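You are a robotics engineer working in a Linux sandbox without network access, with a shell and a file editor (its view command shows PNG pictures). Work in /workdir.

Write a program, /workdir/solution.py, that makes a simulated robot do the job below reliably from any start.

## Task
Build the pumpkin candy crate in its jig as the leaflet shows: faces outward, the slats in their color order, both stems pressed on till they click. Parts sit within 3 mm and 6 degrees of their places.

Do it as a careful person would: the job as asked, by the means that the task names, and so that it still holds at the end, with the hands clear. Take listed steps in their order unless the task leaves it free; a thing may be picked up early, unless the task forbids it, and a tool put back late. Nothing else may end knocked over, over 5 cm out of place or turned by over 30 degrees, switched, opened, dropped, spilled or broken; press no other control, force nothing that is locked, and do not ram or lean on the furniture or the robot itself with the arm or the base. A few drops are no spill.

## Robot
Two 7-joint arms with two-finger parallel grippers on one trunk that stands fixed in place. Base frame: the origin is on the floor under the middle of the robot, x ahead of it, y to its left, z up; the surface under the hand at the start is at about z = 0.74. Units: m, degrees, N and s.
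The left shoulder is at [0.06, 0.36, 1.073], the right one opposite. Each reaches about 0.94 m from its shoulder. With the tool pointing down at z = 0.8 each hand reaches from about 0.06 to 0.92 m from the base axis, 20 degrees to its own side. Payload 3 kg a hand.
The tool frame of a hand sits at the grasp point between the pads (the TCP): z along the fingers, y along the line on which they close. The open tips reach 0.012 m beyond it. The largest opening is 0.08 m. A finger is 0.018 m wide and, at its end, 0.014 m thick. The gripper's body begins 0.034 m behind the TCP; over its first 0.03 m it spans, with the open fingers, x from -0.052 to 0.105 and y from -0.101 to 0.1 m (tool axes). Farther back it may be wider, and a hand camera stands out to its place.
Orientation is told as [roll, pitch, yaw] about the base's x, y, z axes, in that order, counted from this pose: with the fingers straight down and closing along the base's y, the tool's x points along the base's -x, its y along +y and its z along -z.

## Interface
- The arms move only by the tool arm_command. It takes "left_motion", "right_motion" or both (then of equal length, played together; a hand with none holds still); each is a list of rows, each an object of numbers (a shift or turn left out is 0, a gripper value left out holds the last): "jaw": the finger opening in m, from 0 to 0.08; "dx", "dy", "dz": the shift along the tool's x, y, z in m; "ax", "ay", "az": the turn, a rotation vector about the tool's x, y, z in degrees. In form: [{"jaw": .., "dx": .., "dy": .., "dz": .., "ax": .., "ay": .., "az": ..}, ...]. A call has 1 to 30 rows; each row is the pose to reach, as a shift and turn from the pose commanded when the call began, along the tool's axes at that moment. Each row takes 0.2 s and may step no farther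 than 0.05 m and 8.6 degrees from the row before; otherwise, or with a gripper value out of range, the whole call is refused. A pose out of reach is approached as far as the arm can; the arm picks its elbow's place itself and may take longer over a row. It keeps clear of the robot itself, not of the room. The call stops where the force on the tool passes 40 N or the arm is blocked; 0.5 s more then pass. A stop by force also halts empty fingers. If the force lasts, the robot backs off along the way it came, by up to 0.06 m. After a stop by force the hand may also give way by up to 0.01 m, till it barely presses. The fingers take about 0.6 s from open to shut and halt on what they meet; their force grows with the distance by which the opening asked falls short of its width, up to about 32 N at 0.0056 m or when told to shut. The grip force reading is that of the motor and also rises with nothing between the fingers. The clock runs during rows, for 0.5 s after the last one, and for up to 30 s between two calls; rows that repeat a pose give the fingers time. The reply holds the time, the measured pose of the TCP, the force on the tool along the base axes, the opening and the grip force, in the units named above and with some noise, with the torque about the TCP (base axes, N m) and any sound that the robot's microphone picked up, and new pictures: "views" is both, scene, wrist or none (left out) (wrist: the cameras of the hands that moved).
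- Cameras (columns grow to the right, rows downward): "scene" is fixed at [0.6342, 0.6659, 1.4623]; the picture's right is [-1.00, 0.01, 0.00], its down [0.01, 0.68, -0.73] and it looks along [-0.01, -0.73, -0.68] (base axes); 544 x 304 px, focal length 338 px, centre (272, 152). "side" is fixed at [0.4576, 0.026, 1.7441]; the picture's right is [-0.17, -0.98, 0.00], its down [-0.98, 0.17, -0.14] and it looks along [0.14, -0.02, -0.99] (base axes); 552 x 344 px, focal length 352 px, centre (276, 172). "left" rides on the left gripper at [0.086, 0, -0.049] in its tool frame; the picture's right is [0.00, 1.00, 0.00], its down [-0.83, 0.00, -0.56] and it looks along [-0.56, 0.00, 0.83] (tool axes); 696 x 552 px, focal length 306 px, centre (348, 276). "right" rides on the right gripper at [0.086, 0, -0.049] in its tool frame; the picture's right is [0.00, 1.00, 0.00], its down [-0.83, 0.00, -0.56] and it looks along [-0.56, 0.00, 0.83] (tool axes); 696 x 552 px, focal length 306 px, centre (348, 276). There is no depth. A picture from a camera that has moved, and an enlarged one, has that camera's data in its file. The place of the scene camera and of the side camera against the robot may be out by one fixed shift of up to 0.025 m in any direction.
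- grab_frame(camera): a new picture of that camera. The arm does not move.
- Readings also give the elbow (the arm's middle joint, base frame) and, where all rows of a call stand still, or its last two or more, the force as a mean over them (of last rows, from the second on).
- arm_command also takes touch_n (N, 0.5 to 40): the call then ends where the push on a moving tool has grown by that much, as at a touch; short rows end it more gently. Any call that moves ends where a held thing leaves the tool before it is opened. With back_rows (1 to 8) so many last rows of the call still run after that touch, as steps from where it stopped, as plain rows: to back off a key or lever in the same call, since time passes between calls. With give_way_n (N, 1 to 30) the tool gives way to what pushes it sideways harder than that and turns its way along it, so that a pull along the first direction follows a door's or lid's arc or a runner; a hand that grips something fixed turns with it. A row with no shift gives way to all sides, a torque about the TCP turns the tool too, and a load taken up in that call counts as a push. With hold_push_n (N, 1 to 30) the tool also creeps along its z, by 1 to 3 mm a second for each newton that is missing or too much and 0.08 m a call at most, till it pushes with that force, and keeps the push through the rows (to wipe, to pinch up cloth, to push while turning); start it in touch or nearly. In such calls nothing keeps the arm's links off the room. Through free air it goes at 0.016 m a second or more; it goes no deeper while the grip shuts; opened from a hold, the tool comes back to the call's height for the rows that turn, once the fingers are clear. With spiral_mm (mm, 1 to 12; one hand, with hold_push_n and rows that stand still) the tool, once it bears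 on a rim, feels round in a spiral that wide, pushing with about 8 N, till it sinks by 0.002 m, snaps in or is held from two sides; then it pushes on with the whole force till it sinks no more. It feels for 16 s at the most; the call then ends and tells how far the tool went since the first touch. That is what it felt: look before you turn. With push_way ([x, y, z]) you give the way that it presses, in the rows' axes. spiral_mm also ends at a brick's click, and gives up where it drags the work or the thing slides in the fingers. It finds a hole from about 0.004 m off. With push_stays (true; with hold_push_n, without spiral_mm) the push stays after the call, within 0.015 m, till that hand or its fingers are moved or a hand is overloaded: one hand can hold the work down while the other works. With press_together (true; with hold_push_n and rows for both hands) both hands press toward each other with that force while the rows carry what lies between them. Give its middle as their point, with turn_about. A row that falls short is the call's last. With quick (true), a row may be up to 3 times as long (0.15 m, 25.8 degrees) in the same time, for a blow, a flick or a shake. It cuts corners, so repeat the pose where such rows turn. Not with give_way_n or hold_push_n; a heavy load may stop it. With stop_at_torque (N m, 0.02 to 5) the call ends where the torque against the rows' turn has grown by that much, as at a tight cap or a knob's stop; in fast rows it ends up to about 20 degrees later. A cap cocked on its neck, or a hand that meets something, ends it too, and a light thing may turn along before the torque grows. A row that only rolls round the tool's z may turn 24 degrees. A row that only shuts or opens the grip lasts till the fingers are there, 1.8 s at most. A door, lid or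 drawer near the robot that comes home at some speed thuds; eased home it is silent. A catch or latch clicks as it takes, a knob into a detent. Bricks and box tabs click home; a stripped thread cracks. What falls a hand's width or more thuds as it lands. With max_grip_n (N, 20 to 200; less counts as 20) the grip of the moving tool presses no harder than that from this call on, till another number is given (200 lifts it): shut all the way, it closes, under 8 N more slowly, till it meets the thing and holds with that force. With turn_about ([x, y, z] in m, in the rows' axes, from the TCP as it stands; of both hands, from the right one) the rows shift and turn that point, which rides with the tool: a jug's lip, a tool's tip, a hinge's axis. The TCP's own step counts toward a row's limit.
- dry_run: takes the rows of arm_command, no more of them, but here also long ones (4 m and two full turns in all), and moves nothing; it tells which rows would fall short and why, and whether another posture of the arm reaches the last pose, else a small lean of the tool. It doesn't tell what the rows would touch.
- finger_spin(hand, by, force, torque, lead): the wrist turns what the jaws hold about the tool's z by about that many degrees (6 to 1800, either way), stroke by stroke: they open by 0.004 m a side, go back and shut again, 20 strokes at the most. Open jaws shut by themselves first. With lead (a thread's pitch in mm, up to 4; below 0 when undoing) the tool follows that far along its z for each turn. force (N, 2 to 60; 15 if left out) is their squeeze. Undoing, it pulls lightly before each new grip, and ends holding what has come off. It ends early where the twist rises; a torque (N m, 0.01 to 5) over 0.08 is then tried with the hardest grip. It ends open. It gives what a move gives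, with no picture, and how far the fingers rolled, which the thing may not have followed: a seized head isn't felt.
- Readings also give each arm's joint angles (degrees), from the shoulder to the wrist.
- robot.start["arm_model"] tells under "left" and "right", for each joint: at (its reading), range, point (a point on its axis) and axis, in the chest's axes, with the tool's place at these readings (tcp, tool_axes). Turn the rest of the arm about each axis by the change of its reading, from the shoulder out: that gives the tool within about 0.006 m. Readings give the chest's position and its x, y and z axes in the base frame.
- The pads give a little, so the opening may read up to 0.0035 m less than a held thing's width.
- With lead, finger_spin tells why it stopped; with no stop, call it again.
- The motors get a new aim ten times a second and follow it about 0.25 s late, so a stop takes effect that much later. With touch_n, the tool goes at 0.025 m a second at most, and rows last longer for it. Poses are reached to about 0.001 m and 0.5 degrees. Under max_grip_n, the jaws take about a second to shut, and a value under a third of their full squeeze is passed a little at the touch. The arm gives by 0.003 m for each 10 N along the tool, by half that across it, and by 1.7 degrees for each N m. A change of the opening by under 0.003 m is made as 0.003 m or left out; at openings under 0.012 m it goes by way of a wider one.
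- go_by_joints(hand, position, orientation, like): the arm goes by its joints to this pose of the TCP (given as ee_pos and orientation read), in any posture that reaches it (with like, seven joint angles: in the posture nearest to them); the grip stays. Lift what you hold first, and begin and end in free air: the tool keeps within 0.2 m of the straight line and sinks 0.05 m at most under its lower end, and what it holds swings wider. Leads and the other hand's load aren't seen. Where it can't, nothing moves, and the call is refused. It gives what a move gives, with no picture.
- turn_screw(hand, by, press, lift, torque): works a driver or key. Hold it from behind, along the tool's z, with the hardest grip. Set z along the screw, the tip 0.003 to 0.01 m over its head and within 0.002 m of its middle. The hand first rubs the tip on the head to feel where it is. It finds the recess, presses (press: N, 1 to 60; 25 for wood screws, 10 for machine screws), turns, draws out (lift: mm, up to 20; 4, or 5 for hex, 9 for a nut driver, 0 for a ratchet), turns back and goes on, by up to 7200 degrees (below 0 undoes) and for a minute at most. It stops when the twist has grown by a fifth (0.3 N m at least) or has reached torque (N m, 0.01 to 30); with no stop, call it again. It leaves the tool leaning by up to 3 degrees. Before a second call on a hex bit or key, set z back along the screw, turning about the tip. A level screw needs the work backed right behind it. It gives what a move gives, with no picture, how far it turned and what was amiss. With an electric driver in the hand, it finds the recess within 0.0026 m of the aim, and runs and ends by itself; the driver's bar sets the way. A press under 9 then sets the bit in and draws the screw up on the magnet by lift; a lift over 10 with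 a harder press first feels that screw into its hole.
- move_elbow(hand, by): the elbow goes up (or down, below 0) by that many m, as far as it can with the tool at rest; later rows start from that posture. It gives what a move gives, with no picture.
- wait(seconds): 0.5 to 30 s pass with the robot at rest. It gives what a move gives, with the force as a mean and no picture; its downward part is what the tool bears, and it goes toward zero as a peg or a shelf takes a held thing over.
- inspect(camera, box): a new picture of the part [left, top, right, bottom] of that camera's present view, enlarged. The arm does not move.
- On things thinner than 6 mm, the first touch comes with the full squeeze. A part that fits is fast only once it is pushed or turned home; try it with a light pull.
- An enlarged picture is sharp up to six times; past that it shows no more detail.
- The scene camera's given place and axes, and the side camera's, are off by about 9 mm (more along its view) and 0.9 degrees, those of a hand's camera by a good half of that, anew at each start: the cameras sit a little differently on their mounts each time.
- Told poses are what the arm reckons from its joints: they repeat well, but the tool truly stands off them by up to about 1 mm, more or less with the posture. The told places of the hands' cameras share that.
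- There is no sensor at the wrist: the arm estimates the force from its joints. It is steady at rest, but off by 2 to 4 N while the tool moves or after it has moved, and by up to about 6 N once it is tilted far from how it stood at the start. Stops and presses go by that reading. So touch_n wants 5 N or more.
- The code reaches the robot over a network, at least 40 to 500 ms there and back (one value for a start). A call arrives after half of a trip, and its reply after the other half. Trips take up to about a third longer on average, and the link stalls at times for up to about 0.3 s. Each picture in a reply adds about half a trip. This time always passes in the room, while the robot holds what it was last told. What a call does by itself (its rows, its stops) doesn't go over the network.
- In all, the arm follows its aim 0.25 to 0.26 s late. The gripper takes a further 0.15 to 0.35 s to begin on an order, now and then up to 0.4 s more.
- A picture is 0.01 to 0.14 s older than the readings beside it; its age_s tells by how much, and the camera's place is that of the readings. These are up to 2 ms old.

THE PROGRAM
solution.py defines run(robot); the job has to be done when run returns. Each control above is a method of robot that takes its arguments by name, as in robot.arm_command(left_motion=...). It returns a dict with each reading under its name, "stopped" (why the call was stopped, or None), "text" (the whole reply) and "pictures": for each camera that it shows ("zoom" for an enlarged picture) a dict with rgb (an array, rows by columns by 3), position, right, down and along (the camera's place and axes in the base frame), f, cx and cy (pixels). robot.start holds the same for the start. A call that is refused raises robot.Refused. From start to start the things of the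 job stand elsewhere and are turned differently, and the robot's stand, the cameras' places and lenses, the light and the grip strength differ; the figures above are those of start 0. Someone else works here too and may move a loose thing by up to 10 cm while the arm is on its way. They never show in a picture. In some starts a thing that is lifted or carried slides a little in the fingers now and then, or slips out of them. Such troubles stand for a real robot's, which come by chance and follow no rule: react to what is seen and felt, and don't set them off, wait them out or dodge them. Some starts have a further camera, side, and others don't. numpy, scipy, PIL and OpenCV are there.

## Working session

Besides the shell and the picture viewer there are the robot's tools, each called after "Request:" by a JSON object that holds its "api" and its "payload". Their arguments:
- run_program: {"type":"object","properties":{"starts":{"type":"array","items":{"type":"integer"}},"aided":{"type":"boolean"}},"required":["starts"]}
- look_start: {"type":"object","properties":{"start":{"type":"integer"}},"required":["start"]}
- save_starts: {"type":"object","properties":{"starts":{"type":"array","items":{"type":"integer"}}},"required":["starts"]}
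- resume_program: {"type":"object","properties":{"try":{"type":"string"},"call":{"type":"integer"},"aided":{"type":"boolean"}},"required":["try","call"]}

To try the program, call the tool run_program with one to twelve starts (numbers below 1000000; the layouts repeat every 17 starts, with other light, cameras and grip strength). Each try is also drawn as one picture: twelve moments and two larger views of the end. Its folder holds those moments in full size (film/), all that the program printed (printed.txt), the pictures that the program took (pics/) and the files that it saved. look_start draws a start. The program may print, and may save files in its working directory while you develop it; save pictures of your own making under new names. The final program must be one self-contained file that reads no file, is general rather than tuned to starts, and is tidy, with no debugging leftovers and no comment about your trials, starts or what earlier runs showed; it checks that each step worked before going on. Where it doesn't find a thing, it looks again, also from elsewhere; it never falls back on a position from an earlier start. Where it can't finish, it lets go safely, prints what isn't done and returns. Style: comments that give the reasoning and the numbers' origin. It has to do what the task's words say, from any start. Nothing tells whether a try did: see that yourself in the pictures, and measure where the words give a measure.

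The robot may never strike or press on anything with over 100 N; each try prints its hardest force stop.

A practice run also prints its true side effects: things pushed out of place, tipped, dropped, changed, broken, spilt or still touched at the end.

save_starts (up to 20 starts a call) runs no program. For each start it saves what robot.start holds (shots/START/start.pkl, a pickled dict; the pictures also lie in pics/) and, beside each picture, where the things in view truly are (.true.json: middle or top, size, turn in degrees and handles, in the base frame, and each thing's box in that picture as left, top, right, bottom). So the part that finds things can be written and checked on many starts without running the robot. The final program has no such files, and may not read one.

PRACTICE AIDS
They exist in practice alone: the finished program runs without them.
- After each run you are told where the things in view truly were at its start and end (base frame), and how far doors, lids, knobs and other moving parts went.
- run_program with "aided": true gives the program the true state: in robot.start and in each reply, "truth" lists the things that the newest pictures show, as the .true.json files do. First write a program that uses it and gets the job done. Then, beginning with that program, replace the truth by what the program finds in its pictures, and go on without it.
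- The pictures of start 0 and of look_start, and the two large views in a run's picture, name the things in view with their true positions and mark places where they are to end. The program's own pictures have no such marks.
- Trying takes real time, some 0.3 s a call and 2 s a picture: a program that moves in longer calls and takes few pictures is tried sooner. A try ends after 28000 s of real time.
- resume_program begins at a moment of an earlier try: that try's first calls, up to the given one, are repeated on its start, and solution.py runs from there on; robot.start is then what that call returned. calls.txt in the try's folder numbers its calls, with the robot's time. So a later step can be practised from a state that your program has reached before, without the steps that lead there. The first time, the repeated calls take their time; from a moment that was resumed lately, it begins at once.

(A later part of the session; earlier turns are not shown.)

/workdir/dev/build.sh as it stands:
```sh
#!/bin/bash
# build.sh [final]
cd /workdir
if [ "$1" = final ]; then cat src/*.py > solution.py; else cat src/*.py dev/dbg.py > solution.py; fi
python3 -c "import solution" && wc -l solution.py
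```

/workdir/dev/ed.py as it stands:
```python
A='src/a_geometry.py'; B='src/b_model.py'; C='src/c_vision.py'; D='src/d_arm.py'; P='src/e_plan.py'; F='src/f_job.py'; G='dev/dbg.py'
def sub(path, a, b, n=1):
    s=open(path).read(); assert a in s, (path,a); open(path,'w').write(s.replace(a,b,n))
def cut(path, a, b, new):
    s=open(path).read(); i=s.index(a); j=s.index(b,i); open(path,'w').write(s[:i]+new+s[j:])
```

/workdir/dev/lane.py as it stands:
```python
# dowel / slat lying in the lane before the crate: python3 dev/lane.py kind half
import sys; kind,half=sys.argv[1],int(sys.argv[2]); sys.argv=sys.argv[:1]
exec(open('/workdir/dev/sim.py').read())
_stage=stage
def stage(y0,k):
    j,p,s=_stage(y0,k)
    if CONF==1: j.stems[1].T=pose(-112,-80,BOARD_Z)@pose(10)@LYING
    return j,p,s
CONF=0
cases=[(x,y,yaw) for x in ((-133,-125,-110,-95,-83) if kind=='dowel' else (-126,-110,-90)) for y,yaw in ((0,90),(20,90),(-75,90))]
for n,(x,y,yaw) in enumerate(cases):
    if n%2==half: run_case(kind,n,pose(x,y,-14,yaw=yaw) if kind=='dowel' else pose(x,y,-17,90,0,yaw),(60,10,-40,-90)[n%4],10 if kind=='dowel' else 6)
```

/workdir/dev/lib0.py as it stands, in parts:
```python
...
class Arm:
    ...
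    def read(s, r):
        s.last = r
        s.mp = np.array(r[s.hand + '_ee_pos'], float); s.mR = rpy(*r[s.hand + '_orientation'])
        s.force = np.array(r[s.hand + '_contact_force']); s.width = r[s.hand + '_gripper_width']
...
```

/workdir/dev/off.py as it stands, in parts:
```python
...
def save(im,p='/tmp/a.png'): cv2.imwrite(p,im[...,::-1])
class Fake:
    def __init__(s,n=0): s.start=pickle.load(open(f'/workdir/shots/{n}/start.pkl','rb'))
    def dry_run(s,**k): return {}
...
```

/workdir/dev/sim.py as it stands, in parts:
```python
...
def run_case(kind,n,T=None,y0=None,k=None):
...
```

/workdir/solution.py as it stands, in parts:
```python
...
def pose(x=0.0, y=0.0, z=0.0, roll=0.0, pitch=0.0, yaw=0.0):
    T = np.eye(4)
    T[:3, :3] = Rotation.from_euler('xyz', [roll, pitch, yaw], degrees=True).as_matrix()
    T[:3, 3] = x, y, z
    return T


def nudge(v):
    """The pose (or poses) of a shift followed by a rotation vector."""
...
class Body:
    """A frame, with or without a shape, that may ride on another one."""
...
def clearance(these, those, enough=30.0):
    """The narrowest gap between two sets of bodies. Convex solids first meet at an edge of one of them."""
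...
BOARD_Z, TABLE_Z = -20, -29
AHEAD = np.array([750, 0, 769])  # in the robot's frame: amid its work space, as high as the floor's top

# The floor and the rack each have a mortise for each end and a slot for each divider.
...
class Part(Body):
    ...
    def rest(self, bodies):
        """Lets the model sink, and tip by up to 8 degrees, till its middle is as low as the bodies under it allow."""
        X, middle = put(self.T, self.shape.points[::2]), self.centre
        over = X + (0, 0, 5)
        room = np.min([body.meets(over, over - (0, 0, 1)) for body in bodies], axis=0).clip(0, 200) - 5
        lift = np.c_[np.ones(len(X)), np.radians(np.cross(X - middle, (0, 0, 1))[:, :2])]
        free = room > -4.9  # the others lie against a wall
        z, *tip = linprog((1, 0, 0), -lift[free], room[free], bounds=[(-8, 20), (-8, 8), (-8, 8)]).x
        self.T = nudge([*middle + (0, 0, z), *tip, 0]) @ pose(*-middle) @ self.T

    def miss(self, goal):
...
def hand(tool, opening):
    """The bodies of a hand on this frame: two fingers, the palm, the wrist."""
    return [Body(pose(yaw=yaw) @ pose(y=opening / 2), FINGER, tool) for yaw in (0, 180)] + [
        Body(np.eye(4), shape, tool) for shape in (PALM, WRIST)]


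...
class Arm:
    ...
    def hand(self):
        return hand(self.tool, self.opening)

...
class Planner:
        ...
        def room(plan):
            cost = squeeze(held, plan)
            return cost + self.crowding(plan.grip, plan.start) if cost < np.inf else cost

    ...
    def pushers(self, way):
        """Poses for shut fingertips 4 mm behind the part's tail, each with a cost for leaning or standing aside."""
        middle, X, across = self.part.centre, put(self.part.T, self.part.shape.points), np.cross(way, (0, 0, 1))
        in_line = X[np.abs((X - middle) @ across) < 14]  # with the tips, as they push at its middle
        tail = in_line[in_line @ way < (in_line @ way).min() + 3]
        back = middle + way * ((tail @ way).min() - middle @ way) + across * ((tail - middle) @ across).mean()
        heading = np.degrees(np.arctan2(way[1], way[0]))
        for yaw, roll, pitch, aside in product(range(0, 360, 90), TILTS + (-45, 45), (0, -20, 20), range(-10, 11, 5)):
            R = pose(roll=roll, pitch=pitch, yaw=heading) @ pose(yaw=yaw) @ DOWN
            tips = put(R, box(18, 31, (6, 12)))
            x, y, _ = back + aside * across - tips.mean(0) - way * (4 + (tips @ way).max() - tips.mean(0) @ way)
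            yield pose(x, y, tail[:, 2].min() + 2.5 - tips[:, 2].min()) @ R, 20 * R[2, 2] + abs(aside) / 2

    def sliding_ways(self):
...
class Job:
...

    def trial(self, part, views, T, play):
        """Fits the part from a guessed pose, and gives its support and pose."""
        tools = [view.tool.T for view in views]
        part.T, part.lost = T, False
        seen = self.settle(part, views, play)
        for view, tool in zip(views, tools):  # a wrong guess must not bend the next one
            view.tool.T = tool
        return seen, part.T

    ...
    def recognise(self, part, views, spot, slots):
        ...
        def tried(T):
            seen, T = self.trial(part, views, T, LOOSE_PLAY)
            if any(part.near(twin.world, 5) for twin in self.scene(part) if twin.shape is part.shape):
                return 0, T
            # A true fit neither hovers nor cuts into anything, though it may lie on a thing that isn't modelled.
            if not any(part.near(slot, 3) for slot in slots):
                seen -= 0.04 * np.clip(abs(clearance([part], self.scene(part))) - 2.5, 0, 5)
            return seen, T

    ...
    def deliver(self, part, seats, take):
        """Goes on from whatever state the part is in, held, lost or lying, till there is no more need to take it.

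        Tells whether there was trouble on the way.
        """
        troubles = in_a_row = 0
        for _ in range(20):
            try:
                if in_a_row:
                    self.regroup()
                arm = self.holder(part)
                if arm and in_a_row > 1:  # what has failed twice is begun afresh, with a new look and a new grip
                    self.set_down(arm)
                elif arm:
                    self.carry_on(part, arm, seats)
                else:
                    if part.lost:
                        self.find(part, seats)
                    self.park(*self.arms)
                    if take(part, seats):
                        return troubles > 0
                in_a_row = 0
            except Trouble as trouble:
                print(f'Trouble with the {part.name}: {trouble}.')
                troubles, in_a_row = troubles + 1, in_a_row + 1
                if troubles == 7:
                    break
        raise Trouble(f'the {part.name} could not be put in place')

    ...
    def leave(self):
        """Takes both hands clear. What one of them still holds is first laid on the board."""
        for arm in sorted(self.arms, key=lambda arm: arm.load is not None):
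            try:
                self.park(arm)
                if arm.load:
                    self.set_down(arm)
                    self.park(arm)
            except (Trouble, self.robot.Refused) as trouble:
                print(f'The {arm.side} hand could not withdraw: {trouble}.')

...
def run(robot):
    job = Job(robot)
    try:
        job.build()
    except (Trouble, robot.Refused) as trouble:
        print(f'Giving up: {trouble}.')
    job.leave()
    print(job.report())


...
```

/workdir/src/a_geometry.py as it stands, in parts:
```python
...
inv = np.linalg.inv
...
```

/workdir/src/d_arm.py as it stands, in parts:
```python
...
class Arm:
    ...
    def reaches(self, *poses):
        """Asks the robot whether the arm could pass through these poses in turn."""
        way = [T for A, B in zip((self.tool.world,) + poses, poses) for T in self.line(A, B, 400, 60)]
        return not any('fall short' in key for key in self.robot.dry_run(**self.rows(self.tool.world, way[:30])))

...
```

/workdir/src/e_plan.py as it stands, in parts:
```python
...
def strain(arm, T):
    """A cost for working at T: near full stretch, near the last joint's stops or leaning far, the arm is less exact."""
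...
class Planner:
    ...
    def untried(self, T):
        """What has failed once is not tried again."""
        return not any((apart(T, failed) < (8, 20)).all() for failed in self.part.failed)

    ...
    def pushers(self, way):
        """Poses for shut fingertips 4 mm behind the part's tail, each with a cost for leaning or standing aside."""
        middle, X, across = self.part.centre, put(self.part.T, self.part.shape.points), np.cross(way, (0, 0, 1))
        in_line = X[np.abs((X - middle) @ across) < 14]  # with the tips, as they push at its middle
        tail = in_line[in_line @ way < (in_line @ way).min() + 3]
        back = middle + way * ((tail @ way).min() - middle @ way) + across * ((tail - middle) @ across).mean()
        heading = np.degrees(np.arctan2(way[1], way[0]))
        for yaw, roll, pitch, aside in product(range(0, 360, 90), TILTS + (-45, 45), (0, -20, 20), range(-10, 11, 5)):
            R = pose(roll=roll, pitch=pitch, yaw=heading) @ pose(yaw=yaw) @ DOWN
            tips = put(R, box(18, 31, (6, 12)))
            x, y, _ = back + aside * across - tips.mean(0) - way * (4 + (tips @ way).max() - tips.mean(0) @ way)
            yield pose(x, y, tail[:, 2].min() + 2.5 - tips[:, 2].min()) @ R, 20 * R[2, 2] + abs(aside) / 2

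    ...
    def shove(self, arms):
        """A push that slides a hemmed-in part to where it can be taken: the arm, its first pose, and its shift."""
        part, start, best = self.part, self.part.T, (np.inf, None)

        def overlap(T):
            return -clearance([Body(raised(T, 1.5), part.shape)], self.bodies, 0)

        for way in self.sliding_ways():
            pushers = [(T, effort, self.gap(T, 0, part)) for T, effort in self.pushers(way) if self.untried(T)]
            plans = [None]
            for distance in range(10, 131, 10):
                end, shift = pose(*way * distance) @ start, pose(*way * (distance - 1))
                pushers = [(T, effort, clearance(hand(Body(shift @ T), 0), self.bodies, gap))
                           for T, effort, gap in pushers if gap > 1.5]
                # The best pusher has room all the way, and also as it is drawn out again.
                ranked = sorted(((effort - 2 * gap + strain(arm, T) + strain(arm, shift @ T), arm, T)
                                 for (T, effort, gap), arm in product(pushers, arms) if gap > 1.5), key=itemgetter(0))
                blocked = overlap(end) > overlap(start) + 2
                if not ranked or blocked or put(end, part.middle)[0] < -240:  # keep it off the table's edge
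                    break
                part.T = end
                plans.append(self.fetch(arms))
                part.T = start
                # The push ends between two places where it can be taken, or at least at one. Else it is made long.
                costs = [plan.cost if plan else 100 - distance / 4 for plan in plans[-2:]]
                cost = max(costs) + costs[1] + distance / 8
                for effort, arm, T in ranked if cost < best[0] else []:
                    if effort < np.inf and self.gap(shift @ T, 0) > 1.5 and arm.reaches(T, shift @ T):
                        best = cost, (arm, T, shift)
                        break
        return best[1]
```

```bash
cd /workdir && python3 - <<'EOF'
exec(open('dev/ed.py').read())
sub(P,'''            yield pose(x, y, tail[:, 2].min() + 2.5 - tips[:, 2].min()) @ R, 20 * R[2, 2] + abs(aside) / 2
''','''            T = pose(x, y, tail[:, 2].min() + 2.5 - tips[:, 2].min()) @ R
            if clearance(hand(Body(pose(*10 * way) @ T), 0)[:2], [self.part], 0) < -2:  # else they might pass it by
                yield T, 20 * R[2, 2] + abs(aside) / 2
''')
sub(B,'''        z, *tip = linprog((1, 0, 0), -lift[free], room[free], bounds=[(-8, 20), (-8, 8), (-8, 8)]).x
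        self.T = nudge([*middle + (0, 0, z), *tip, 0]) @ pose(*-middle) @ self.T
''','''        lowest = linprog((1, 0, 0), -lift[free], room[free], bounds=[(-8, 20), (-8, 8), (-8, 8)])
        if lowest.success:
            z, *tip = lowest.x
            self.T = nudge([*middle + (0, 0, z), *tip, 0]) @ pose(*-middle) @ self.T
''')
sub(B,'''AHEAD = np.array([750, 0, 769])  # in the robot's frame: amid its work space, as high as the floor's top
''','''# The middle of the search for the kit, in the robot's frame: amid its work space, over the table's top at 740.
AHEAD = np.array([750, 0, 740 - TABLE_Z])
''')
sub(F,'''            except Trouble as trouble:
                print(f'Trouble with''','''            except (Trouble, self.robot.Refused) as trouble:
                print(f'Trouble with''')
sub(F,'''    except (Trouble, robot.Refused) as trouble:
        print(f'Giving up''','''    except Exception as trouble:  # whatever went wrong, the hands still have to let go and withdraw
        print(f'Giving up''')
s=open(F).read().replace('def trial(','def try_pose(').replace('self.trial(','self.try_pose(');open(F,'w').write(s)
s=open(C).read().replace('trials','draws');open(C,'w').write(s)
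EOF
awk 'length>120 {print FILENAME": "FNR": "length}' src/*.py; dev/build.sh final; cat > dev/lint.py <<'EOF'
import ast,collections,re
src=open('/workdir/solution.py').read(); t=ast.parse(src)
words=collections.Counter(re.findall(r'[A-Za-z_]\w*',re.sub(r'#.*|""".*?"""','',src,flags=0)))
for n in ast.walk(t):
    names=[]
    if isinstance(n,(ast.FunctionDef,ast.ClassDef)): names=[n.name]
    elif isinstance(n,(ast.Import,ast.ImportFrom)): names=[a.asname or a.name for a in n.names]
    elif isinstance(n,ast.Name) and isinstance(n.ctx,ast.Store): names=[n.id]
    elif isinstance(n,ast.Attribute) and isinstance(n.ctx,ast.Store): names=[n.attr]
    for x in names:
        if words[x]<2 and not x.startswith('__'): print('once:',x,n.lineno)
for f in ast.walk(t):
    if isinstance(f,ast.FunctionDef):
        loads={n.id for n in ast.walk(f) if isinstance(n,ast.Name) and isinstance(n.ctx,ast.Load)}
        st={n.id for n in ast.walk(f) if isinstance(n,ast.Name) and isinstance(n.ctx,ast.Store)}|{a.arg for a in f.args.args}
        if st-loads-{'_','self'}: print('unused in',f.name,st-loads-{'_','self'})
EOF
python3 dev/lint.py; grep -n -i -E "trial|\bstarts?\b.*#|#.*\b(runs?|starts?|tried|seen in|earlier)\b|open\(|pickle|truth" solution.py | cut -c1-160; (timeout 500 python3 dev/lane.py slat 0 > /tmp/l0.txt 2>&1 &) ; timeout 500 python3 dev/lane.py dowel 1 > /tmp/l1.txt 2>&1; sleep 20; cat /tmp/l0.txt /tmp/l1.txt | cut -c1-150
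```

```text
1759 solution.py
once: run 1752
1098:# The chamfers guide a part in from about 1.4 off. If one keeps catching, the cameras may err: it is tried to each side.
1571:            self.park(*self.arms)  # from here neither arm is in the way of the other's dry runs
ok   slat 0 y0=60 k=6 [-126, 0, -17, 90, 0, 90] 23s push79 pickr26 hand6 ins
ok   slat 2 y0=-40 k=6 [-126, -75, -17, 90, 0, 90] 6s pickr26 hand6 ins
ok   slat 4 y0=60 k=6 [-110, 20, -17, 90, 0, 90] 35s push59 pickl26 hand6 ins
ok   slat 6 y0=-40 k=6 [-90, 0, -17, 90, 0, 90] 23s push79 pickr26 hand6 ins
ok   slat 8 y0=60 k=6 [-90, -75, -17, 90, 0, 90] 7s pickl26 hand6 ins
ok   dowel 1 y0=10 k=10 [-133, 20, -14, 0, 0, 90] 21s push69 pickl12 ins
ok   dowel 3 y0=-90 k=10 [-125, 0, -14, 0, 0, 90] 23s push89 pickr12 ins
ok   dowel 5 y0=10 k=10 [-125, -75, -14, 0, 0, 90] 5s pickr12 hand12 ins
ok   dowel 7 y0=-90 k=10 [-110, 20, -14, 0, 0, 90] 26s push69 pickr12 ins
ok   dowel 9 y0=10 k=10 [-95, 0, -14, 0, 0, 90] 20s push89 pickl12 ins
ok   dowel 11 y0=-90 k=10 [-95, -75, -14, 0, 0, 90] 2s pickr12 ins
ok   dowel 13 y0=10 k=10 [-83, 20, -14, 0, 0, 90] 14s push69 pickl12 ins
```

```bash
cd /workdir && cat > /tmp/t.py <<'EOF'
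import sys; sys.argv=sys.argv[:1]
exec(open('/workdir/dev/sim.py').read())
for x,y,yaw in ((-64,-115,10),(-60,118,-10),(-92,0,0)):
    run_case('stem',0,pose(x,y,-6.7,180,77,yaw),60,11)
EOF
python3 /tmp/t.py; cp -r src old/src_ctx7b; cp solution.py old/final_ctx7b.py; tail -12 solution.py
```

```text
            return 'Not in place: ' + ', '.join(missing) + '.'
        return 'The crate is built.' if self.clicks() >= 2 else 'All parts are in place, but a stem did not click.'


def run(robot):
    job = Job(robot)
    try:
        job.build()
    except Exception as trouble:  # whatever went wrong, the hands still have to let go and withdraw
        print(f'Giving up: {trouble}.')
    job.leave()
    print(job.report())Traceback (most recent call last):
  File "<string>", line 1638, in deliver
  File "<string>", line 72, in take
  File "<string>", line 1607, in take_for_seat
Trouble: no hand can get at it

During handling of the above exception, another exception occurred:

Traceback (most recent call last):
  File "/tmp/t.py", line 4, in <module>
    run_case('stem',0,pose(x,y,-6.7,180,77,yaw),60,11)
    ~~~~~~~~^^^^^^^^^^^^^^^^^^^^^^^^^^^^^^^^^^^^^^^^^^
  File "<string>", line 74, in run_case
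  File "<string>", line 1641, in deliver
AttributeError: 'Fake' object has no attribute 'Refused'
```

```bash
cd /workdir && sed -i 's/^class Fake:/class Fake:\n    class Refused(Exception): pass/' dev/off.py && python3 - <<'EOF'
exec(open('dev/ed.py').read())
sub(P,'''        """Poses for shut fingertips 4 mm behind the part's tail, each with a cost for leaning or standing aside."""
''','''        """Poses for shut fingertips 4 mm behind the part's tail, where they meet it, and a cost for how they stand."""
''')
sub(P,'''            if clearance(hand(Body(pose(*10 * way) @ T), 0)[:2], [self.part], 0) < -2:  # else they might pass it by
                yield T, 20 * R[2, 2] + abs(aside) / 2
''','''            for idle in (4, 9, 14):  # they may pass over a thin tail, such as a peg, and only catch hold farther on
                if clearance(hand(Body(pose(*(idle + 6) * way) @ T), 0)[:2], [self.part], 0) < -2:
                    yield T, pose(*idle * way) @ T, 20 * R[2, 2] + (abs(aside) + idle) / 2
                    break
''')
cut(P,'''            pushers = [(T, effort, self.gap(T, 0, part))''','''                blocked =''','''            pushers = [(T, met, effort, self.gap(T, 0, part))
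                       for T, met, effort in self.pushers(way) if self.untried(T)]
            plans = [None]
            for distance in range(10, 131, 10):
                end, shift = pose(*way * distance) @ start, pose(*way * (distance - 5))
                pushers = [(T, met, effort, clearance(hand(Body(shift @ met), 0), self.bodies, gap))
                           for T, met, effort, gap in pushers if gap > 1.5]
                # The best pusher has room all the way, and also as it is drawn out again.
                ranked = [(effort - 2 * gap + strain(arm, T) + strain(arm, shift @ met), arm, T, shift @ met)
                          for (T, met, effort, gap), arm in product(pushers, arms) if gap > 1.5]
''')
sub(P,'''                for effort, arm, T in ranked if cost < best[0] else []:
                    if effort < np.inf and self.gap(shift @ T, 0) > 1.5 and arm.reaches(T, shift @ T):
                        best = cost, (arm, T, shift)
''','''                for effort, arm, T, goal in sorted(ranked, key=itemgetter(0)) if cost < best[0] else []:
                    if effort < np.inf and self.gap(goal, 0) > 1.5 and arm.reaches(T, goal):
                        best = cost, (arm, T, goal @ inv(T))
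''')
EOF
awk 'length>120 {print FILENAME": "FNR": "length}' src/*.py; (timeout 500 python3 dev/lane.py dowel 1 > /tmp/l1.txt 2>&1 &); python3 /tmp/t.py 2>&1 | cut -c1-170;  timeout 300 python3 dev/lane.py slat 1 | cut -c1-150; cat /tmp/l1.txt | cut -c1-150
```

```text
ok   stem 0 y0=60 k=11 [-64, -115, -7, -180, 77, 10] 53s push39 pickl26 ins
ok   stem 0 y0=60 k=11 [-60, 118, -7, 180, 77, -10] 10s pickl31 lay pickl25 ins
ok   stem 0 y0=60 k=11 [-92, 0, -7, -180, 77, 0] 2s pickl25 ins
ok   slat 1 y0=10 k=6 [-126, 20, -17, 90, 0, 90] 27s push59 pickl26 hand6 ins
ok   slat 3 y0=-90 k=6 [-110, 0, -17, 90, 0, 90] 43s push69 push9 pickr26 hand6 ins
ok   slat 5 y0=10 k=6 [-110, -75, -17, 90, 0, 90] 5s pickr26 hand6 ins
ok   slat 7 y0=-90 k=6 [-90, 20, -17, 90, 0, 90] 24s push64 pickr26 hand6 ins
ok   dowel 1 y0=10 k=10 [-133, 20, -14, 0, 0, 90] 18s push69 pickl12 ins
ok   dowel 3 y0=-90 k=10 [-125, 0, -14, 0, 0, 90] 19s push89 pickr12 ins
ok   dowel 5 y0=10 k=10 [-125, -75, -14, 0, 0, 90] 4s pickr12 hand12 ins
ok   dowel 7 y0=-90 k=10 [-110, 20, -14, 0, 0, 90] 20s push69 pickr12 ins
ok   dowel 9 y0=10 k=10 [-95, 0, -14, 0, 0, 90] 17s push89 pickl12 ins
ok   dowel 11 y0=-90 k=10 [-95, -75, -14, 0, 0, 90] 1s pickr12 ins
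ok   dowel 13 y0=10 k=10 [-83, 20, -14, 0, 0, 90] 13s push69 pickl12 ins
```

```bash
cd /workdir && dev/build.sh final && python3 dev/lint.py && rm -rf old/src_ctx7b && cp -r src old/src_ctx7b && cp solution.py old/final_ctx7b.py && md5sum solution.py
```

```text
1762 solution.py
once: run 1755
2cd86091e87a87af59f77646aa1f08fc  solution.py
```

Request:
{"api": "run_program", "payload": {"starts": [72,73,74,75,76,77,78,79,80,81,82,83]}}

```text
start 72: the program ran to its end; ended at 1694 s after 750 calls; force stops 0; side effects: none; picture: runs/030_start72/film.png
truly, at the start (base frame, m): pumpkin end middle [0.766, -0.13, 0.815], turned 90.0 degrees; crate divider middle [0.606, -0.13, 0.794], turned -90.0 degrees; pumpkin end middle [0.766, -0.215, 0.815], turned -90.0 degrees; crate divider middle [0.606, -0.215, 0.794], turned -90.0 degrees; black crate slat middle [0.66, 0.295, 0.765], turned -90.0 degrees; black crate slat middle [0.786, 0.295, 0.765], turned -90.0 degrees; green crate slat middle [0.576, 0.295, 0.765], turned -90.0 degrees; green crate slat middle [0.702, 0.295, 0.765], turned -90.0 degrees; purple crate slat middle [0.618, 0.295, 0.765], turned -90.0 degrees; purple crate slat middle [0.744, 0.295, 0.765], turned -90.0 degrees; dowel handle middle [0.595, 0.06, 0.765], turned -90.0 degrees; pumpkin stem middle [0.563, 0.182, 0.76], turned 170.0 degrees; pumpkin stem middle [0.757, -0.081, 0.76], turned 3.0 degrees; pumpkin lid middle [0.786, -0.365, 0.777], turned -90.0 degrees; crate assembly board middle [0.701, 0.06, 0.753], turned -90.0 degrees; plywood bat middle [0.858, -0.365, 0.776], turned -90.0 degrees
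truly, at the end (base frame, m): pumpkin end middle [0.751, 0.143, 0.817], turned 91.0 degrees; crate divider middle [0.751, 0.085, 0.796], turned -90.0 degrees; pumpkin end middle [0.752, -0.021, 0.817], turned -90.0 degrees; crate divider middle [0.751, 0.037, 0.796], turned -90.0 degrees; black crate slat middle [0.704, 0.061, 0.782], turned -90.0 degrees; black crate slat middle [0.799, 0.061, 0.782], turned -90.0 degrees; green crate slat middle [0.704, 0.06, 0.808], turned -90.0 degrees; green crate slat middle [0.8, 0.061, 0.808], turned -90.0 degrees; purple crate slat middle [0.704, 0.06, 0.834], turned -90.0 degrees; purple crate slat middle [0.8, 0.061, 0.834], turned -90.0 degrees; dowel handle middle [0.752, 0.061, 0.873], turned -90.0 degrees; pumpkin stem middle [0.752, -0.026, 0.89], turned -99.0 degrees; pumpkin stem middle [0.751, 0.147, 0.89], turned 105.0 degrees
Trouble with the purple slat: it slipped from the fingers.
The crate is built.

start 73: the program ran to its end; ended at 1256 s after 641 calls; force stops 0; side effects: none; picture: runs/030_start73/film.png
truly, at the start (base frame, m): pumpkin end middle [0.766, -0.28, 0.815], turned 90.0 degrees; crate divider middle [0.606, -0.28, 0.794], turned -90.0 degrees; pumpkin end middle [0.766, -0.365, 0.815], turned -90.0 degrees; crate divider middle [0.606, -0.365, 0.794], turned -90.0 degrees; black crate slat middle [0.66, 0.145, 0.765], turned -90.0 degrees; black crate slat middle [0.786, 0.145, 0.765], turned -90.0 degrees; green crate slat middle [0.576, 0.145, 0.765], turned -90.0 degrees; green crate slat middle [0.702, 0.145, 0.765], turned -90.0 degrees; purple crate slat middle [0.618, 0.145, 0.765], turned -90.0 degrees; purple crate slat middle [0.744, 0.145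, 0.765], turned -90.0 degrees; dowel handle middle [0.595, -0.09, 0.765], turned -90.0 degrees; pumpkin stem middle [0.596, 0.032, 0.772], turned -90.0 degrees; pumpkin stem middle [0.681, -0.225, 0.76], turned 19.0 degrees; crate assembly board middle [0.701, -0.09, 0.753], turned -90.0 degrees; crate floor middle [0.751, -0.09, 0.759], turned -90.0 degrees
truly, at the end (base frame, m): pumpkin end middle [0.751, -0.008, 0.817], turned 90.0 degrees; crate divider middle [0.751, -0.066, 0.796], turned -90.0 degrees; pumpkin end middle [0.751, -0.172, 0.817], turned -90.0 degrees; crate divider middle [0.751, -0.114, 0.796], turned -90.0 degrees; black crate slat middle [0.799, -0.091, 0.782], turned -90.0 degrees; black crate slat middle [0.704, -0.09, 0.782], turned -90.0 degrees; green crate slat middle [0.8, -0.091, 0.808], turned -90.0 degrees; green crate slat middle [0.703, -0.09, 0.808], turned -90.0 degrees; purple crate slat middle [0.799, -0.09, 0.834], turned -90.0 degrees; purple crate slat middle [0.704, -0.09, 0.834], turned -90.0 degrees; dowel handle middle [0.751, -0.09, 0.873], turned -90.0 degrees; pumpkin stem middle [0.751, -0.003, 0.89], turned -90.0 degrees; pumpkin stem middle [0.751, -0.176, 0.89], turned -75.0 degrees
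The crate is built.

start 74: the program ran to its end; ended at 1066 s after 596 calls; force stops 0; side effects: none; picture: runs/030_start74/film.png
truly, at the start (base frame, m): pumpkin end middle [0.766, -0.13, 0.815], turned 90.0 degrees; crate divider middle [0.606, -0.13, 0.794], turned -90.0 degrees; pumpkin end middle [0.766, -0.215, 0.815], turned -90.0 degrees; crate divider middle [0.606, -0.215, 0.794], turned -90.0 degrees; black crate slat middle [0.66, 0.295, 0.765], turned -90.0 degrees; black crate slat middle [0.786, 0.295, 0.765], turned -90.0 degrees; green crate slat middle [0.576, 0.295, 0.765], turned -90.0 degrees; green crate slat middle [0.702, 0.295, 0.765], turned -90.0 degrees; purple crate slat middle [0.618, 0.295, 0.765], turned -90.0 degrees; purple crate slat middle [0.744, 0.295, 0.765], turned -90.0 degrees; dowel handle middle [0.595, 0.06, 0.765], turned -90.0 degrees; pumpkin stem middle [0.596, 0.182, 0.772], turned -90.0 degrees; pumpkin stem middle [0.733, -0.286, 0.751], turned -87.0 degrees; crate floor middle [0.751, 0.06, 0.759], turned -90.0 degrees; crate assembly board middle [0.701, 0.06, 0.753], turned -90.0 degrees; pumpkin lid middle [0.786, -0.365, 0.777], turned -90.0 degrees
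truly, at the end (base frame, m): pumpkin end middle [0.751, 0.143, 0.817], turned 90.0 degrees; crate divider middle [0.751, 0.085, 0.796], turned -90.0 degrees; pumpkin end middle [0.751, -0.021, 0.817], turned -90.0 degrees; crate divider middle [0.751, 0.037, 0.796], turned -90.0 degrees; black crate slat middle [0.703, 0.06, 0.782], turned -90.0 degrees; black crate slat middle [0.799, 0.061, 0.782], turned -90.0 degrees; green crate slat middle [0.703, 0.061, 0.808], turned -90.0 degrees; green crate slat middle [0.799, 0.061, 0.808], turned -90.0 degrees; purple crate slat middle [0.703, 0.061, 0.834], turned -90.0 degrees; purple crate slat middle [0.799, 0.061, 0.834], turned -90.0 degrees; dowel handle middle [0.751, 0.061, 0.873], turned -90.0 degrees; pumpkin stem middle [0.751, 0.148, 0.89], turned -90.0 degrees; pumpkin stem middle [0.751, -0.025, 0.89], turned 15.0 degrees
The crate is built.

start 75: the program ran to its end; ended at 1257 s after 603 calls; force stops 0; side effects: none; picture: runs/030_start75/film.png
truly, at the start (base frame, m): pumpkin end middle [0.766, -0.28, 0.815], turned 90.0 degrees; crate divider middle [0.606, -0.28, 0.794], turned -90.0 degrees; pumpkin end middle [0.766, -0.365, 0.815], turned -90.0 degrees; crate divider middle [0.606, -0.365, 0.794], turned -90.0 degrees; black crate slat middle [0.66, 0.145, 0.765], turned -90.0 degrees; black crate slat middle [0.786, 0.145, 0.765], turned -90.0 degrees; green crate slat middle [0.576, 0.145, 0.765], turned -90.0 degrees; green crate slat middle [0.702, 0.145, 0.765], turned -90.0 degrees; purple crate slat middle [0.618, 0.145, 0.765], turned -90.0 degrees; purple crate slat middle [0.744, 0.145, 0.765], turned -90.0 degrees; dowel handle middle [0.595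, -0.09, 0.765], turned -90.0 degrees; pumpkin stem middle [0.596, 0.032, 0.772], turned -90.0 degrees; pumpkin stem middle [0.52, -0.316, 0.751], turned 176.0 degrees; crate assembly board middle [0.701, -0.09, 0.753], turned -90.0 degrees; crate floor middle [0.751, -0.09, 0.759], turned -90.0 degrees; pumpkin lid middle [0.786, -0.515, 0.777], turned -90.0 degrees
truly, at the end (base frame, m): pumpkin end middle [0.752, -0.007, 0.817], turned 90.0 degrees; crate divider middle [0.751, -0.065, 0.796], turned -90.0 degrees; pumpkin end middle [0.751, -0.171, 0.817], turned -90.0 degrees; crate divider middle [0.751, -0.113, 0.796], turned -90.0 degrees; black crate slat middle [0.8, -0.089, 0.782], turned -90.0 degrees; black crate slat middle [0.704, -0.088, 0.782], turned -90.0 degrees; green crate slat middle [0.8, -0.089, 0.808], turned -90.0 degrees; green crate slat middle [0.704, -0.089, 0.808], turned -90.0 degrees; purple crate slat middle [0.8, -0.089, 0.834], turned -90.0 degrees; purple crate slat middle [0.704, -0.089, 0.834], turned -90.0 degrees; dowel handle middle [0.752, -0.088, 0.873], turned -90.0 degrees; pumpkin stem middle [0.751, -0.175, 0.89], turned -91.0 degrees; pumpkin stem middle [0.752, -0.002, 0.89], turned 134.0 degrees
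The crate is built.

start 76: the program ran to its end; ended at 1077 s after 611 calls; force stops 0; side effects: none; picture: runs/030_start76/film.png
truly, at the start (base frame, m): pumpkin end middle [0.766, -0.28, 0.815], turned 90.0 degrees; crate divider middle [0.606, -0.28, 0.794], turned -90.0 degrees; pumpkin end middle [0.766, -0.365, 0.815], turned -90.0 degrees; crate divider middle [0.606, -0.365, 0.794], turned -90.0 degrees; black crate slat middle [0.66, 0.145, 0.765], turned -90.0 degrees; black crate slat middle [0.786, 0.145, 0.765], turned -90.0 degrees; green crate slat middle [0.576, 0.145, 0.765], turned -90.0 degrees; green crate slat middle [0.702, 0.145, 0.765], turned -90.0 degrees; purple crate slat middle [0.618, 0.145, 0.765], turned -90.0 degrees; purple crate slat middle [0.744, 0.145, 0.765], turned -90.0 degrees; dowel handle middle [0.595, -0.09, 0.765], turned -90.0 degrees; pumpkin stem middle [0.596, 0.032, 0.772], turned -90.0 degrees; pumpkin stem middle [0.568, -0.167, 0.76], turned 113.0 degrees; folded orange t-shirt middle [0.706, 0.395, 0.771], turned -89.0 degrees; folded orange t-shirt middle [0.716, 0.399, 0.75], turned -91.0 degrees; crate floor middle [0.751, -0.09, 0.759], turned -90.0 degrees
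truly, at the end (base frame, m): pumpkin end middle [0.751, -0.008, 0.817], turned 90.0 degrees; crate divider middle [0.751, -0.066, 0.796], turned -90.0 degrees; pumpkin end middle [0.751, -0.171, 0.817], turned -90.0 degrees; crate divider middle [0.751, -0.114, 0.796], turned -90.0 degrees; black crate slat middle [0.799, -0.09, 0.782], turned -90.0 degrees; black crate slat middle [0.703, -0.09, 0.782], turned -90.0 degrees; green crate slat middle [0.8, -0.09, 0.808], turned -90.0 degrees; green crate slat middle [0.703, -0.09, 0.808], turned -90.0 degrees; purple crate slat middle [0.799, -0.09, 0.834], turned -90.0 degrees; purple crate slat middle [0.703, -0.09, 0.834], turned -90.0 degrees; dowel handle middle [0.751, -0.089, 0.873], turned -90.0 degrees; pumpkin stem middle [0.751, -0.176, 0.89], turned -90.0 degrees; pumpkin stem middle [0.751, -0.003, 0.89], turned -46.0 degrees
The crate is built.

start 77: the program ran to its end; ended at 1244 s after 682 calls; force stops 0; side effects: none; picture: runs/030_start77/film.png
truly, at the start (base frame, m): pumpkin end middle [0.766, -0.13, 0.815], turned 90.0 degrees; crate divider middle [0.606, -0.13, 0.794], turned -90.0 degrees; pumpkin end middle [0.766, -0.215, 0.815], turned -90.0 degrees; crate divider middle [0.606, -0.215, 0.794], turned -90.0 degrees; black crate slat middle [0.66, 0.295, 0.765], turned -90.0 degrees; black crate slat middle [0.786, 0.295, 0.765], turned -90.0 degrees; green crate slat middle [0.576, 0.295, 0.765], turned -90.0 degrees; green crate slat middle [0.702, 0.295, 0.765], turned -90.0 degrees; purple crate slat middle [0.618, 0.295, 0.765], turned -90.0 degrees; purple crate slat middle [0.744, 0.295, 0.765], turned -90.0 degrees; dowel handle middle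 [0.595, 0.06, 0.765], turned -90.0 degrees; pumpkin stem middle [0.596, 0.182, 0.772], turned -90.0 degrees; pumpkin stem middle [0.645, -0.055, 0.76], turned 164.0 degrees; crate assembly board middle [0.701, 0.06, 0.753], turned -90.0 degrees; crate floor middle [0.751, 0.06, 0.759], turned -90.0 degrees
truly, at the end (base frame, m): pumpkin end middle [0.75, 0.143, 0.817], turned 90.0 degrees; crate divider middle [0.751, 0.037, 0.796], turned -90.0 degrees; pumpkin end middle [0.751, -0.021, 0.817], turned -90.0 degrees; crate divider middle [0.75, 0.085, 0.796], turned -90.0 degrees; black crate slat middle [0.703, 0.061, 0.782], turned -90.0 degrees; black crate slat middle [0.799, 0.061, 0.782], turned -90.0 degrees; green crate slat middle [0.703, 0.061, 0.808], turned -90.0 degrees; green crate slat middle [0.799, 0.061, 0.808], turned -90.0 degrees; purple crate slat middle [0.702, 0.061, 0.834], turned -90.0 degrees; purple crate slat middle [0.799, 0.061, 0.834], turned -90.0 degrees; dowel handle middle [0.751, 0.061, 0.873], turned -90.0 degrees; pumpkin stem middle [0.75, 0.147, 0.89], turned -90.0 degrees; pumpkin stem middle [0.751, -0.025, 0.89], turned -96.0 degrees
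The crate is built.

start 78: the program ran to its end; ended at 1631 s after 825 calls; force stops 0; side effects: cr stem2 on the floor; picture: runs/030_start78/film.png
truly, at the start (base frame, m): pumpkin end middle [0.766, -0.23, 0.815], turned 90.0 degrees; crate divider middle [0.606, -0.23, 0.794], turned -90.0 degrees; pumpkin end middle [0.766, -0.315, 0.815], turned -90.0 degrees; crate divider middle [0.606, -0.315, 0.794], turned -90.0 degrees; black crate slat middle [0.66, 0.195, 0.765], turned -90.0 degrees; black crate slat middle [0.786, 0.195, 0.765], turned -90.0 degrees; green crate slat middle [0.576, 0.195, 0.765], turned -90.0 degrees; green crate slat middle [0.702, 0.195, 0.765], turned -90.0 degrees; purple crate slat middle [0.618, 0.195, 0.765], turned -90.0 degrees; purple crate slat middle [0.744, 0.195, 0.765], turned -90.0 degrees; dowel handle middle [0.595, -0.04, 0.765], turned -90.0 degrees; pumpkin stem middle [0.596, 0.082, 0.772], turned -90.0 degrees; pumpkin stem middle [0.638, -0.181, 0.76], turned -18.0 degrees; folded orange t-shirt middle [0.706, 0.445, 0.771], turned -89.0 degrees; folded orange t-shirt middle [0.716, 0.449, 0.75], turned -91.0 degrees; crate assembly board middle [0.701, -0.04, 0.753], turned -90.0 degrees
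truly, at the end (base frame, m): pumpkin end middle [0.751, 0.042, 0.817], turned 90.0 degrees; crate divider middle [0.75, -0.016, 0.796], turned -90.0 degrees; pumpkin end middle [0.75, -0.122, 0.817], turned -90.0 degrees; crate divider middle [0.75, -0.064, 0.796], turned -90.0 degrees; black crate slat middle [0.799, -0.04, 0.782], turned -90.0 degrees; black crate slat middle [0.703, -0.04, 0.782], turned -90.0 degrees; green crate slat middle [0.799, -0.04, 0.808], turned -90.0 degrees; green crate slat middle [0.703, -0.039, 0.808], turned -90.0 degrees; purple crate slat middle [0.799, -0.04, 0.834], turned -90.0 degrees; purple crate slat middle [0.702, -0.04, 0.834], turned -90.0 degrees; dowel handle middle [0.751, -0.04, 0.873], turned -90.0 degrees; pumpkin stem middle [0.596, 0.082, 0.772], turned -90.0 degrees; pumpkin stem middle [0.001, -0.24, 0.011], turned -148.0 degrees
Trouble with the stem: it slipped from the fingers.
Trouble with the stem: it is nowhere to be seen.
Trouble with the stem: it is nowhere to be seen.
Trouble with the stem: it is nowhere to be seen.
Trouble with the stem: it is nowhere to be seen.
Trouble with the stem: it is nowhere to be seen.
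Trouble with the stem: it is nowhere to be seen.
Giving up: the stem could not be put in place.
Not in place: stem, stem.

start 79: the program ran to its end; ended at 1982 s after 922 calls; force stops 0; side effects: cr stem1 on the floor; picture: runs/030_start79/film.png
truly, at the start (base frame, m): pumpkin end middle [0.766, -0.23, 0.815], turned 90.0 degrees; crate divider middle [0.606, -0.23, 0.794], turned -90.0 degrees; pumpkin end middle [0.766, -0.315, 0.815], turned -90.0 degrees; crate divider middle [0.606, -0.315, 0.794], turned -90.0 degrees; black crate slat middle [0.66, 0.195, 0.765], turned -90.0 degrees; black crate slat middle [0.786, 0.195, 0.765], turned -90.0 degrees; green crate slat middle [0.576, 0.195, 0.765], turned -90.0 degrees; green crate slat middle [0.702, 0.195, 0.765], turned -90.0 degrees; purple crate slat middle [0.618, 0.195, 0.765], turned -90.0 degrees; purple crate slat middle [0.744, 0.195, 0.765], turned -90.0 degrees; dowel handle middle [0.595, -0.04, 0.765], turned -90.0 degrees; pumpkin stem middle [0.572, 0.07, 0.76], turned 34.0 degrees; pumpkin stem middle [0.848, -0.177, 0.76], turned 32.0 degrees; folded orange t-shirt middle [0.706, 0.445, 0.771], turned -89.0 degrees; folded orange t-shirt middle [0.716, 0.449, 0.75], turned -91.0 degrees; crate assembly board middle [0.701, -0.04, 0.753], turned -90.0 degrees
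truly, at the end (base frame, m): pumpkin end middle [0.751, 0.043, 0.817], turned 90.0 degrees; crate divider middle [0.751, -0.015, 0.796], turned -90.0 degrees; pumpkin end middle [0.751, -0.121, 0.817], turned -90.0 degrees; crate divider middle [0.751, -0.063, 0.796], turned -90.0 degrees; black crate slat middle [0.799, -0.039, 0.782], turned -90.0 degrees; black crate slat middle [0.703, -0.04, 0.782], turned -90.0 degrees; green crate slat middle [0.799, -0.04, 0.808], turned -90.0 degrees; green crate slat middle [0.703, -0.04, 0.808], turned -90.0 degrees; purple crate slat middle [0.799, -0.04, 0.834], turned -90.0 degrees; purple crate slat middle [0.703, -0.04, 0.834], turned -90.0 degrees; dowel handle middle [0.751, -0.039, 0.873], turned -90.0 degrees; pumpkin stem middle [0.394, 0.036, 0.011], turned 59.0 degrees; pumpkin stem middle [0.645, -0.124, 0.76], turned 94.0 degrees
Trouble with the stem: the fingers did not close on it.
Trouble with the stem: it is nowhere to be seen.
Trouble with the stem: it is nowhere to be seen.
Trouble with the stem: it is nowhere to be seen.
Trouble with the stem: it is nowhere to be seen.
Trouble with the stem: it is nowhere to be seen.
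Trouble with the stem: it is nowhere to be seen.
Giving up: the stem could not be put in place.
Not in place: stem, stem.

start 80: the program ran to its end; ended at 1260 s after 653 calls; force stops 0; side effects: none; picture: runs/030_start80/film.png
truly, at the start (base frame, m): pumpkin end middle [0.766, -0.28, 0.815], turned 90.0 degrees; crate divider middle [0.606, -0.28, 0.794], turned -90.0 degrees; pumpkin end middle [0.766, -0.365, 0.815], turned -90.0 degrees; crate divider middle [0.606, -0.365, 0.794], turned -90.0 degrees; black crate slat middle [0.66, 0.145, 0.765], turned -90.0 degrees; black crate slat middle [0.786, 0.145, 0.765], turned -90.0 degrees; green crate slat middle [0.576, 0.145, 0.765], turned -90.0 degrees; green crate slat middle [0.702, 0.145, 0.765], turned -90.0 degrees; purple crate slat middle [0.618, 0.145, 0.765], turned -90.0 degrees; purple crate slat middle [0.744, 0.145, 0.765], turned -90.0 degrees; dowel handle middle [0.595, -0.09, 0.765], turned -90.0 degrees; pumpkin stem middle [0.596, 0.032, 0.772], turned -90.0 degrees; pumpkin stem middle [0.55, -0.217, 0.76], turned -116.0 degrees; folded orange t-shirt middle [0.706, 0.396, 0.771], turned -89.0 degrees; folded orange t-shirt middle [0.716, 0.4, 0.75], turned -91.0 degrees; crate assembly board middle [0.701, -0.09, 0.753], turned -90.0 degrees
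truly, at the end (base frame, m): pumpkin end middle [0.751, -0.007, 0.817], turned 90.0 degrees; crate divider middle [0.751, -0.065, 0.796], turned -90.0 degrees; pumpkin end middle [0.751, -0.171, 0.817], turned -90.0 degrees; crate divider middle [0.751, -0.113, 0.796], turned -90.0 degrees; black crate slat middle [0.799, -0.089, 0.782], turned -90.0 degrees; black crate slat middle [0.703, -0.089, 0.782], turned -90.0 degrees; green crate slat middle [0.799, -0.09, 0.808], turned -90.0 degrees; green crate slat middle [0.704, -0.089, 0.808], turned -90.0 degrees; purple crate slat middle [0.799, -0.089, 0.834], turned -90.0 degrees; purple crate slat middle [0.704, -0.089, 0.834], turned -90.0 degrees; dowel handle middle [0.752, -0.089, 0.873], turned -90.0 degrees; pumpkin stem middle [0.751, -0.176, 0.89], turned -89.0 degrees; pumpkin stem middle [0.751, -0.003, 0.89], turned 75.0 degrees
The crate is built.

start 81: the program ran to its end; ended at 1228 s after 673 calls; force stops 0; side effects: none; picture: runs/030_start81/film.png
truly, at the start (base frame, m): pumpkin end middle [0.766, -0.28, 0.815], turned 90.0 degrees; crate divider middle [0.606, -0.28, 0.794], turned -90.0 degrees; pumpkin end middle [0.766, -0.365, 0.815], turned -90.0 degrees; crate divider middle [0.606, -0.365, 0.794], turned -90.0 degrees; black crate slat middle [0.66, 0.145, 0.765], turned -90.0 degrees; black crate slat middle [0.786, 0.145, 0.765], turned -90.0 degrees; green crate slat middle [0.576, 0.145, 0.765], turned -90.0 degrees; green crate slat middle [0.702, 0.145, 0.765], turned -90.0 degrees; purple crate slat middle [0.618, 0.145, 0.765], turned -90.0 degrees; purple crate slat middle [0.744, 0.145, 0.765], turned -90.0 degrees; dowel handle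 middle [0.595, -0.09, 0.765], turned -90.0 degrees; pumpkin stem middle [0.596, 0.032, 0.772], turned -90.0 degrees; pumpkin stem middle [0.564, -0.226, 0.76], turned 141.0 degrees; crate assembly board middle [0.701, -0.09, 0.753], turned -90.0 degrees; folded orange t-shirt middle [0.706, 0.395, 0.771], turned -89.0 degrees; pumpkin lid middle [0.786, -0.515, 0.777], turned -90.0 degrees
truly, at the end (base frame, m): pumpkin end middle [0.752, -0.008, 0.817], turned 90.0 degrees; crate divider middle [0.751, -0.066, 0.796], turned -90.0 degrees; pumpkin end middle [0.752, -0.172, 0.817], turned -90.0 degrees; crate divider middle [0.751, -0.114, 0.796], turned -90.0 degrees; black crate slat middle [0.8, -0.09, 0.782], turned -90.0 degrees; black crate slat middle [0.704, -0.09, 0.782], turned -90.0 degrees; green crate slat middle [0.8, -0.09, 0.808], turned -90.0 degrees; green crate slat middle [0.704, -0.09, 0.808], turned -90.0 degrees; purple crate slat middle [0.8, -0.09, 0.834], turned -90.0 degrees; purple crate slat middle [0.704, -0.09, 0.834], turned -90.0 degrees; dowel handle middle [0.752, -0.089, 0.873], turned -90.0 degrees; pumpkin stem middle [0.752, -0.176, 0.89], turned -91.0 degrees; pumpkin stem middle [0.752, -0.003, 0.89], turned 76.0 degrees
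The crate is built.

start 82: the program ran to its end; ended at 1015 s after 574 calls; force stops 0; side effects: none; picture: runs/030_start82/film.png
truly, at the start (base frame, m): pumpkin end middle [0.766, -0.23, 0.815], turned 90.0 degrees; crate divider middle [0.606, -0.23, 0.794], turned -90.0 degrees; pumpkin end middle [0.766, -0.315, 0.815], turned -90.0 degrees; crate divider middle [0.606, -0.315, 0.794], turned -90.0 degrees; black crate slat middle [0.66, 0.195, 0.765], turned -90.0 degrees; black crate slat middle [0.786, 0.195, 0.765], turned -90.0 degrees; green crate slat middle [0.576, 0.195, 0.765], turned -90.0 degrees; green crate slat middle [0.702, 0.195, 0.765], turned -90.0 degrees; purple crate slat middle [0.618, 0.195, 0.765], turned -90.0 degrees; purple crate slat middle [0.744, 0.195, 0.765], turned -90.0 degrees; dowel handle middle [0.595, -0.04, 0.765], turned -90.0 degrees; pumpkin stem middle [0.596, 0.082, 0.772], turned -90.0 degrees; pumpkin stem middle [0.673, -0.367, 0.76], turned 11.0 degrees; crate assembly board middle [0.701, -0.04, 0.753], turned -90.0 degrees; crate floor middle [0.751, -0.04, 0.759], turned -90.0 degrees; pumpkin lid middle [0.786, -0.465, 0.777], turned -90.0 degrees
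truly, at the end (base frame, m): pumpkin end middle [0.751, 0.043, 0.817], turned 90.0 degrees; crate divider middle [0.751, -0.015, 0.796], turned -90.0 degrees; pumpkin end middle [0.751, -0.121, 0.817], turned -90.0 degrees; crate divider middle [0.751, -0.063, 0.796], turned -90.0 degrees; black crate slat middle [0.799, -0.039, 0.782], turned -90.0 degrees; black crate slat middle [0.703, -0.04, 0.782], turned -90.0 degrees; green crate slat middle [0.799, -0.039, 0.808], turned -90.0 degrees; green crate slat middle [0.703, -0.04, 0.808], turned -90.0 degrees; purple crate slat middle [0.799, -0.039, 0.834], turned -90.0 degrees; purple crate slat middle [0.703, -0.04, 0.834], turned -90.0 degrees; dowel handle middle [0.751, -0.039, 0.873], turned -90.0 degrees; pumpkin stem middle [0.751, -0.126, 0.89], turned -90.0 degrees; pumpkin stem middle [0.751, 0.047, 0.89], turned 137.0 degrees
The crate is built.

start 83: the program ran to its end; ended at 1003 s after 579 calls; force stops 0; side effects: none; picture: runs/030_start83/film.png
truly, at the start (base frame, m): pumpkin end middle [0.766, -0.23, 0.815], turned 90.0 degrees; crate divider middle [0.606, -0.23, 0.794], turned -90.0 degrees; pumpkin end middle [0.766, -0.315, 0.815], turned -90.0 degrees; crate divider middle [0.606, -0.315, 0.794], turned -90.0 degrees; black crate slat middle [0.66, 0.195, 0.765], turned -90.0 degrees; black crate slat middle [0.786, 0.195, 0.765], turned -90.0 degrees; green crate slat middle [0.576, 0.195, 0.765], turned -90.0 degrees; green crate slat middle [0.702, 0.195, 0.765], turned -90.0 degrees; purple crate slat middle [0.618, 0.195, 0.765], turned -90.0 degrees; purple crate slat middle [0.744, 0.195, 0.765], turned -90.0 degrees; dowel handle middle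 [0.595, -0.04, 0.765], turned -90.0 degrees; pumpkin stem middle [0.596, 0.082, 0.772], turned -90.0 degrees; pumpkin stem middle [0.619, -0.181, 0.761], turned -38.0 degrees; crate floor middle [0.751, -0.04, 0.759], turned -90.0 degrees; crate assembly board middle [0.701, -0.04, 0.753], turned -90.0 degrees; folded orange t-shirt middle [0.706, 0.446, 0.771], turned -89.0 degrees
truly, at the end (base frame, m): pumpkin end middle [0.751, 0.043, 0.817], turned 90.0 degrees; crate divider middle [0.751, -0.016, 0.796], turned -90.0 degrees; pumpkin end middle [0.751, -0.121, 0.817], turned -90.0 degrees; crate divider middle [0.751, -0.063, 0.796], turned -90.0 degrees; black crate slat middle [0.799, -0.039, 0.782], turned -90.0 degrees; black crate slat middle [0.703, -0.04, 0.782], turned -90.0 degrees; green crate slat middle [0.799, -0.038, 0.808], turned -90.0 degrees; green crate slat middle [0.703, -0.039, 0.808], turned -90.0 degrees; purple crate slat middle [0.799, -0.039, 0.834], turned -90.0 degrees; purple crate slat middle [0.703, -0.039, 0.834], turned -90.0 degrees; dowel handle middle [0.751, -0.039, 0.873], turned -90.0 degrees; pumpkin stem middle [0.751, 0.047, 0.89], turned -90.0 degrees; pumpkin stem middle [0.751, -0.126, 0.89], turned 15.0 degrees
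Trouble with the stem: it is not where it was.
The crate is built.
```

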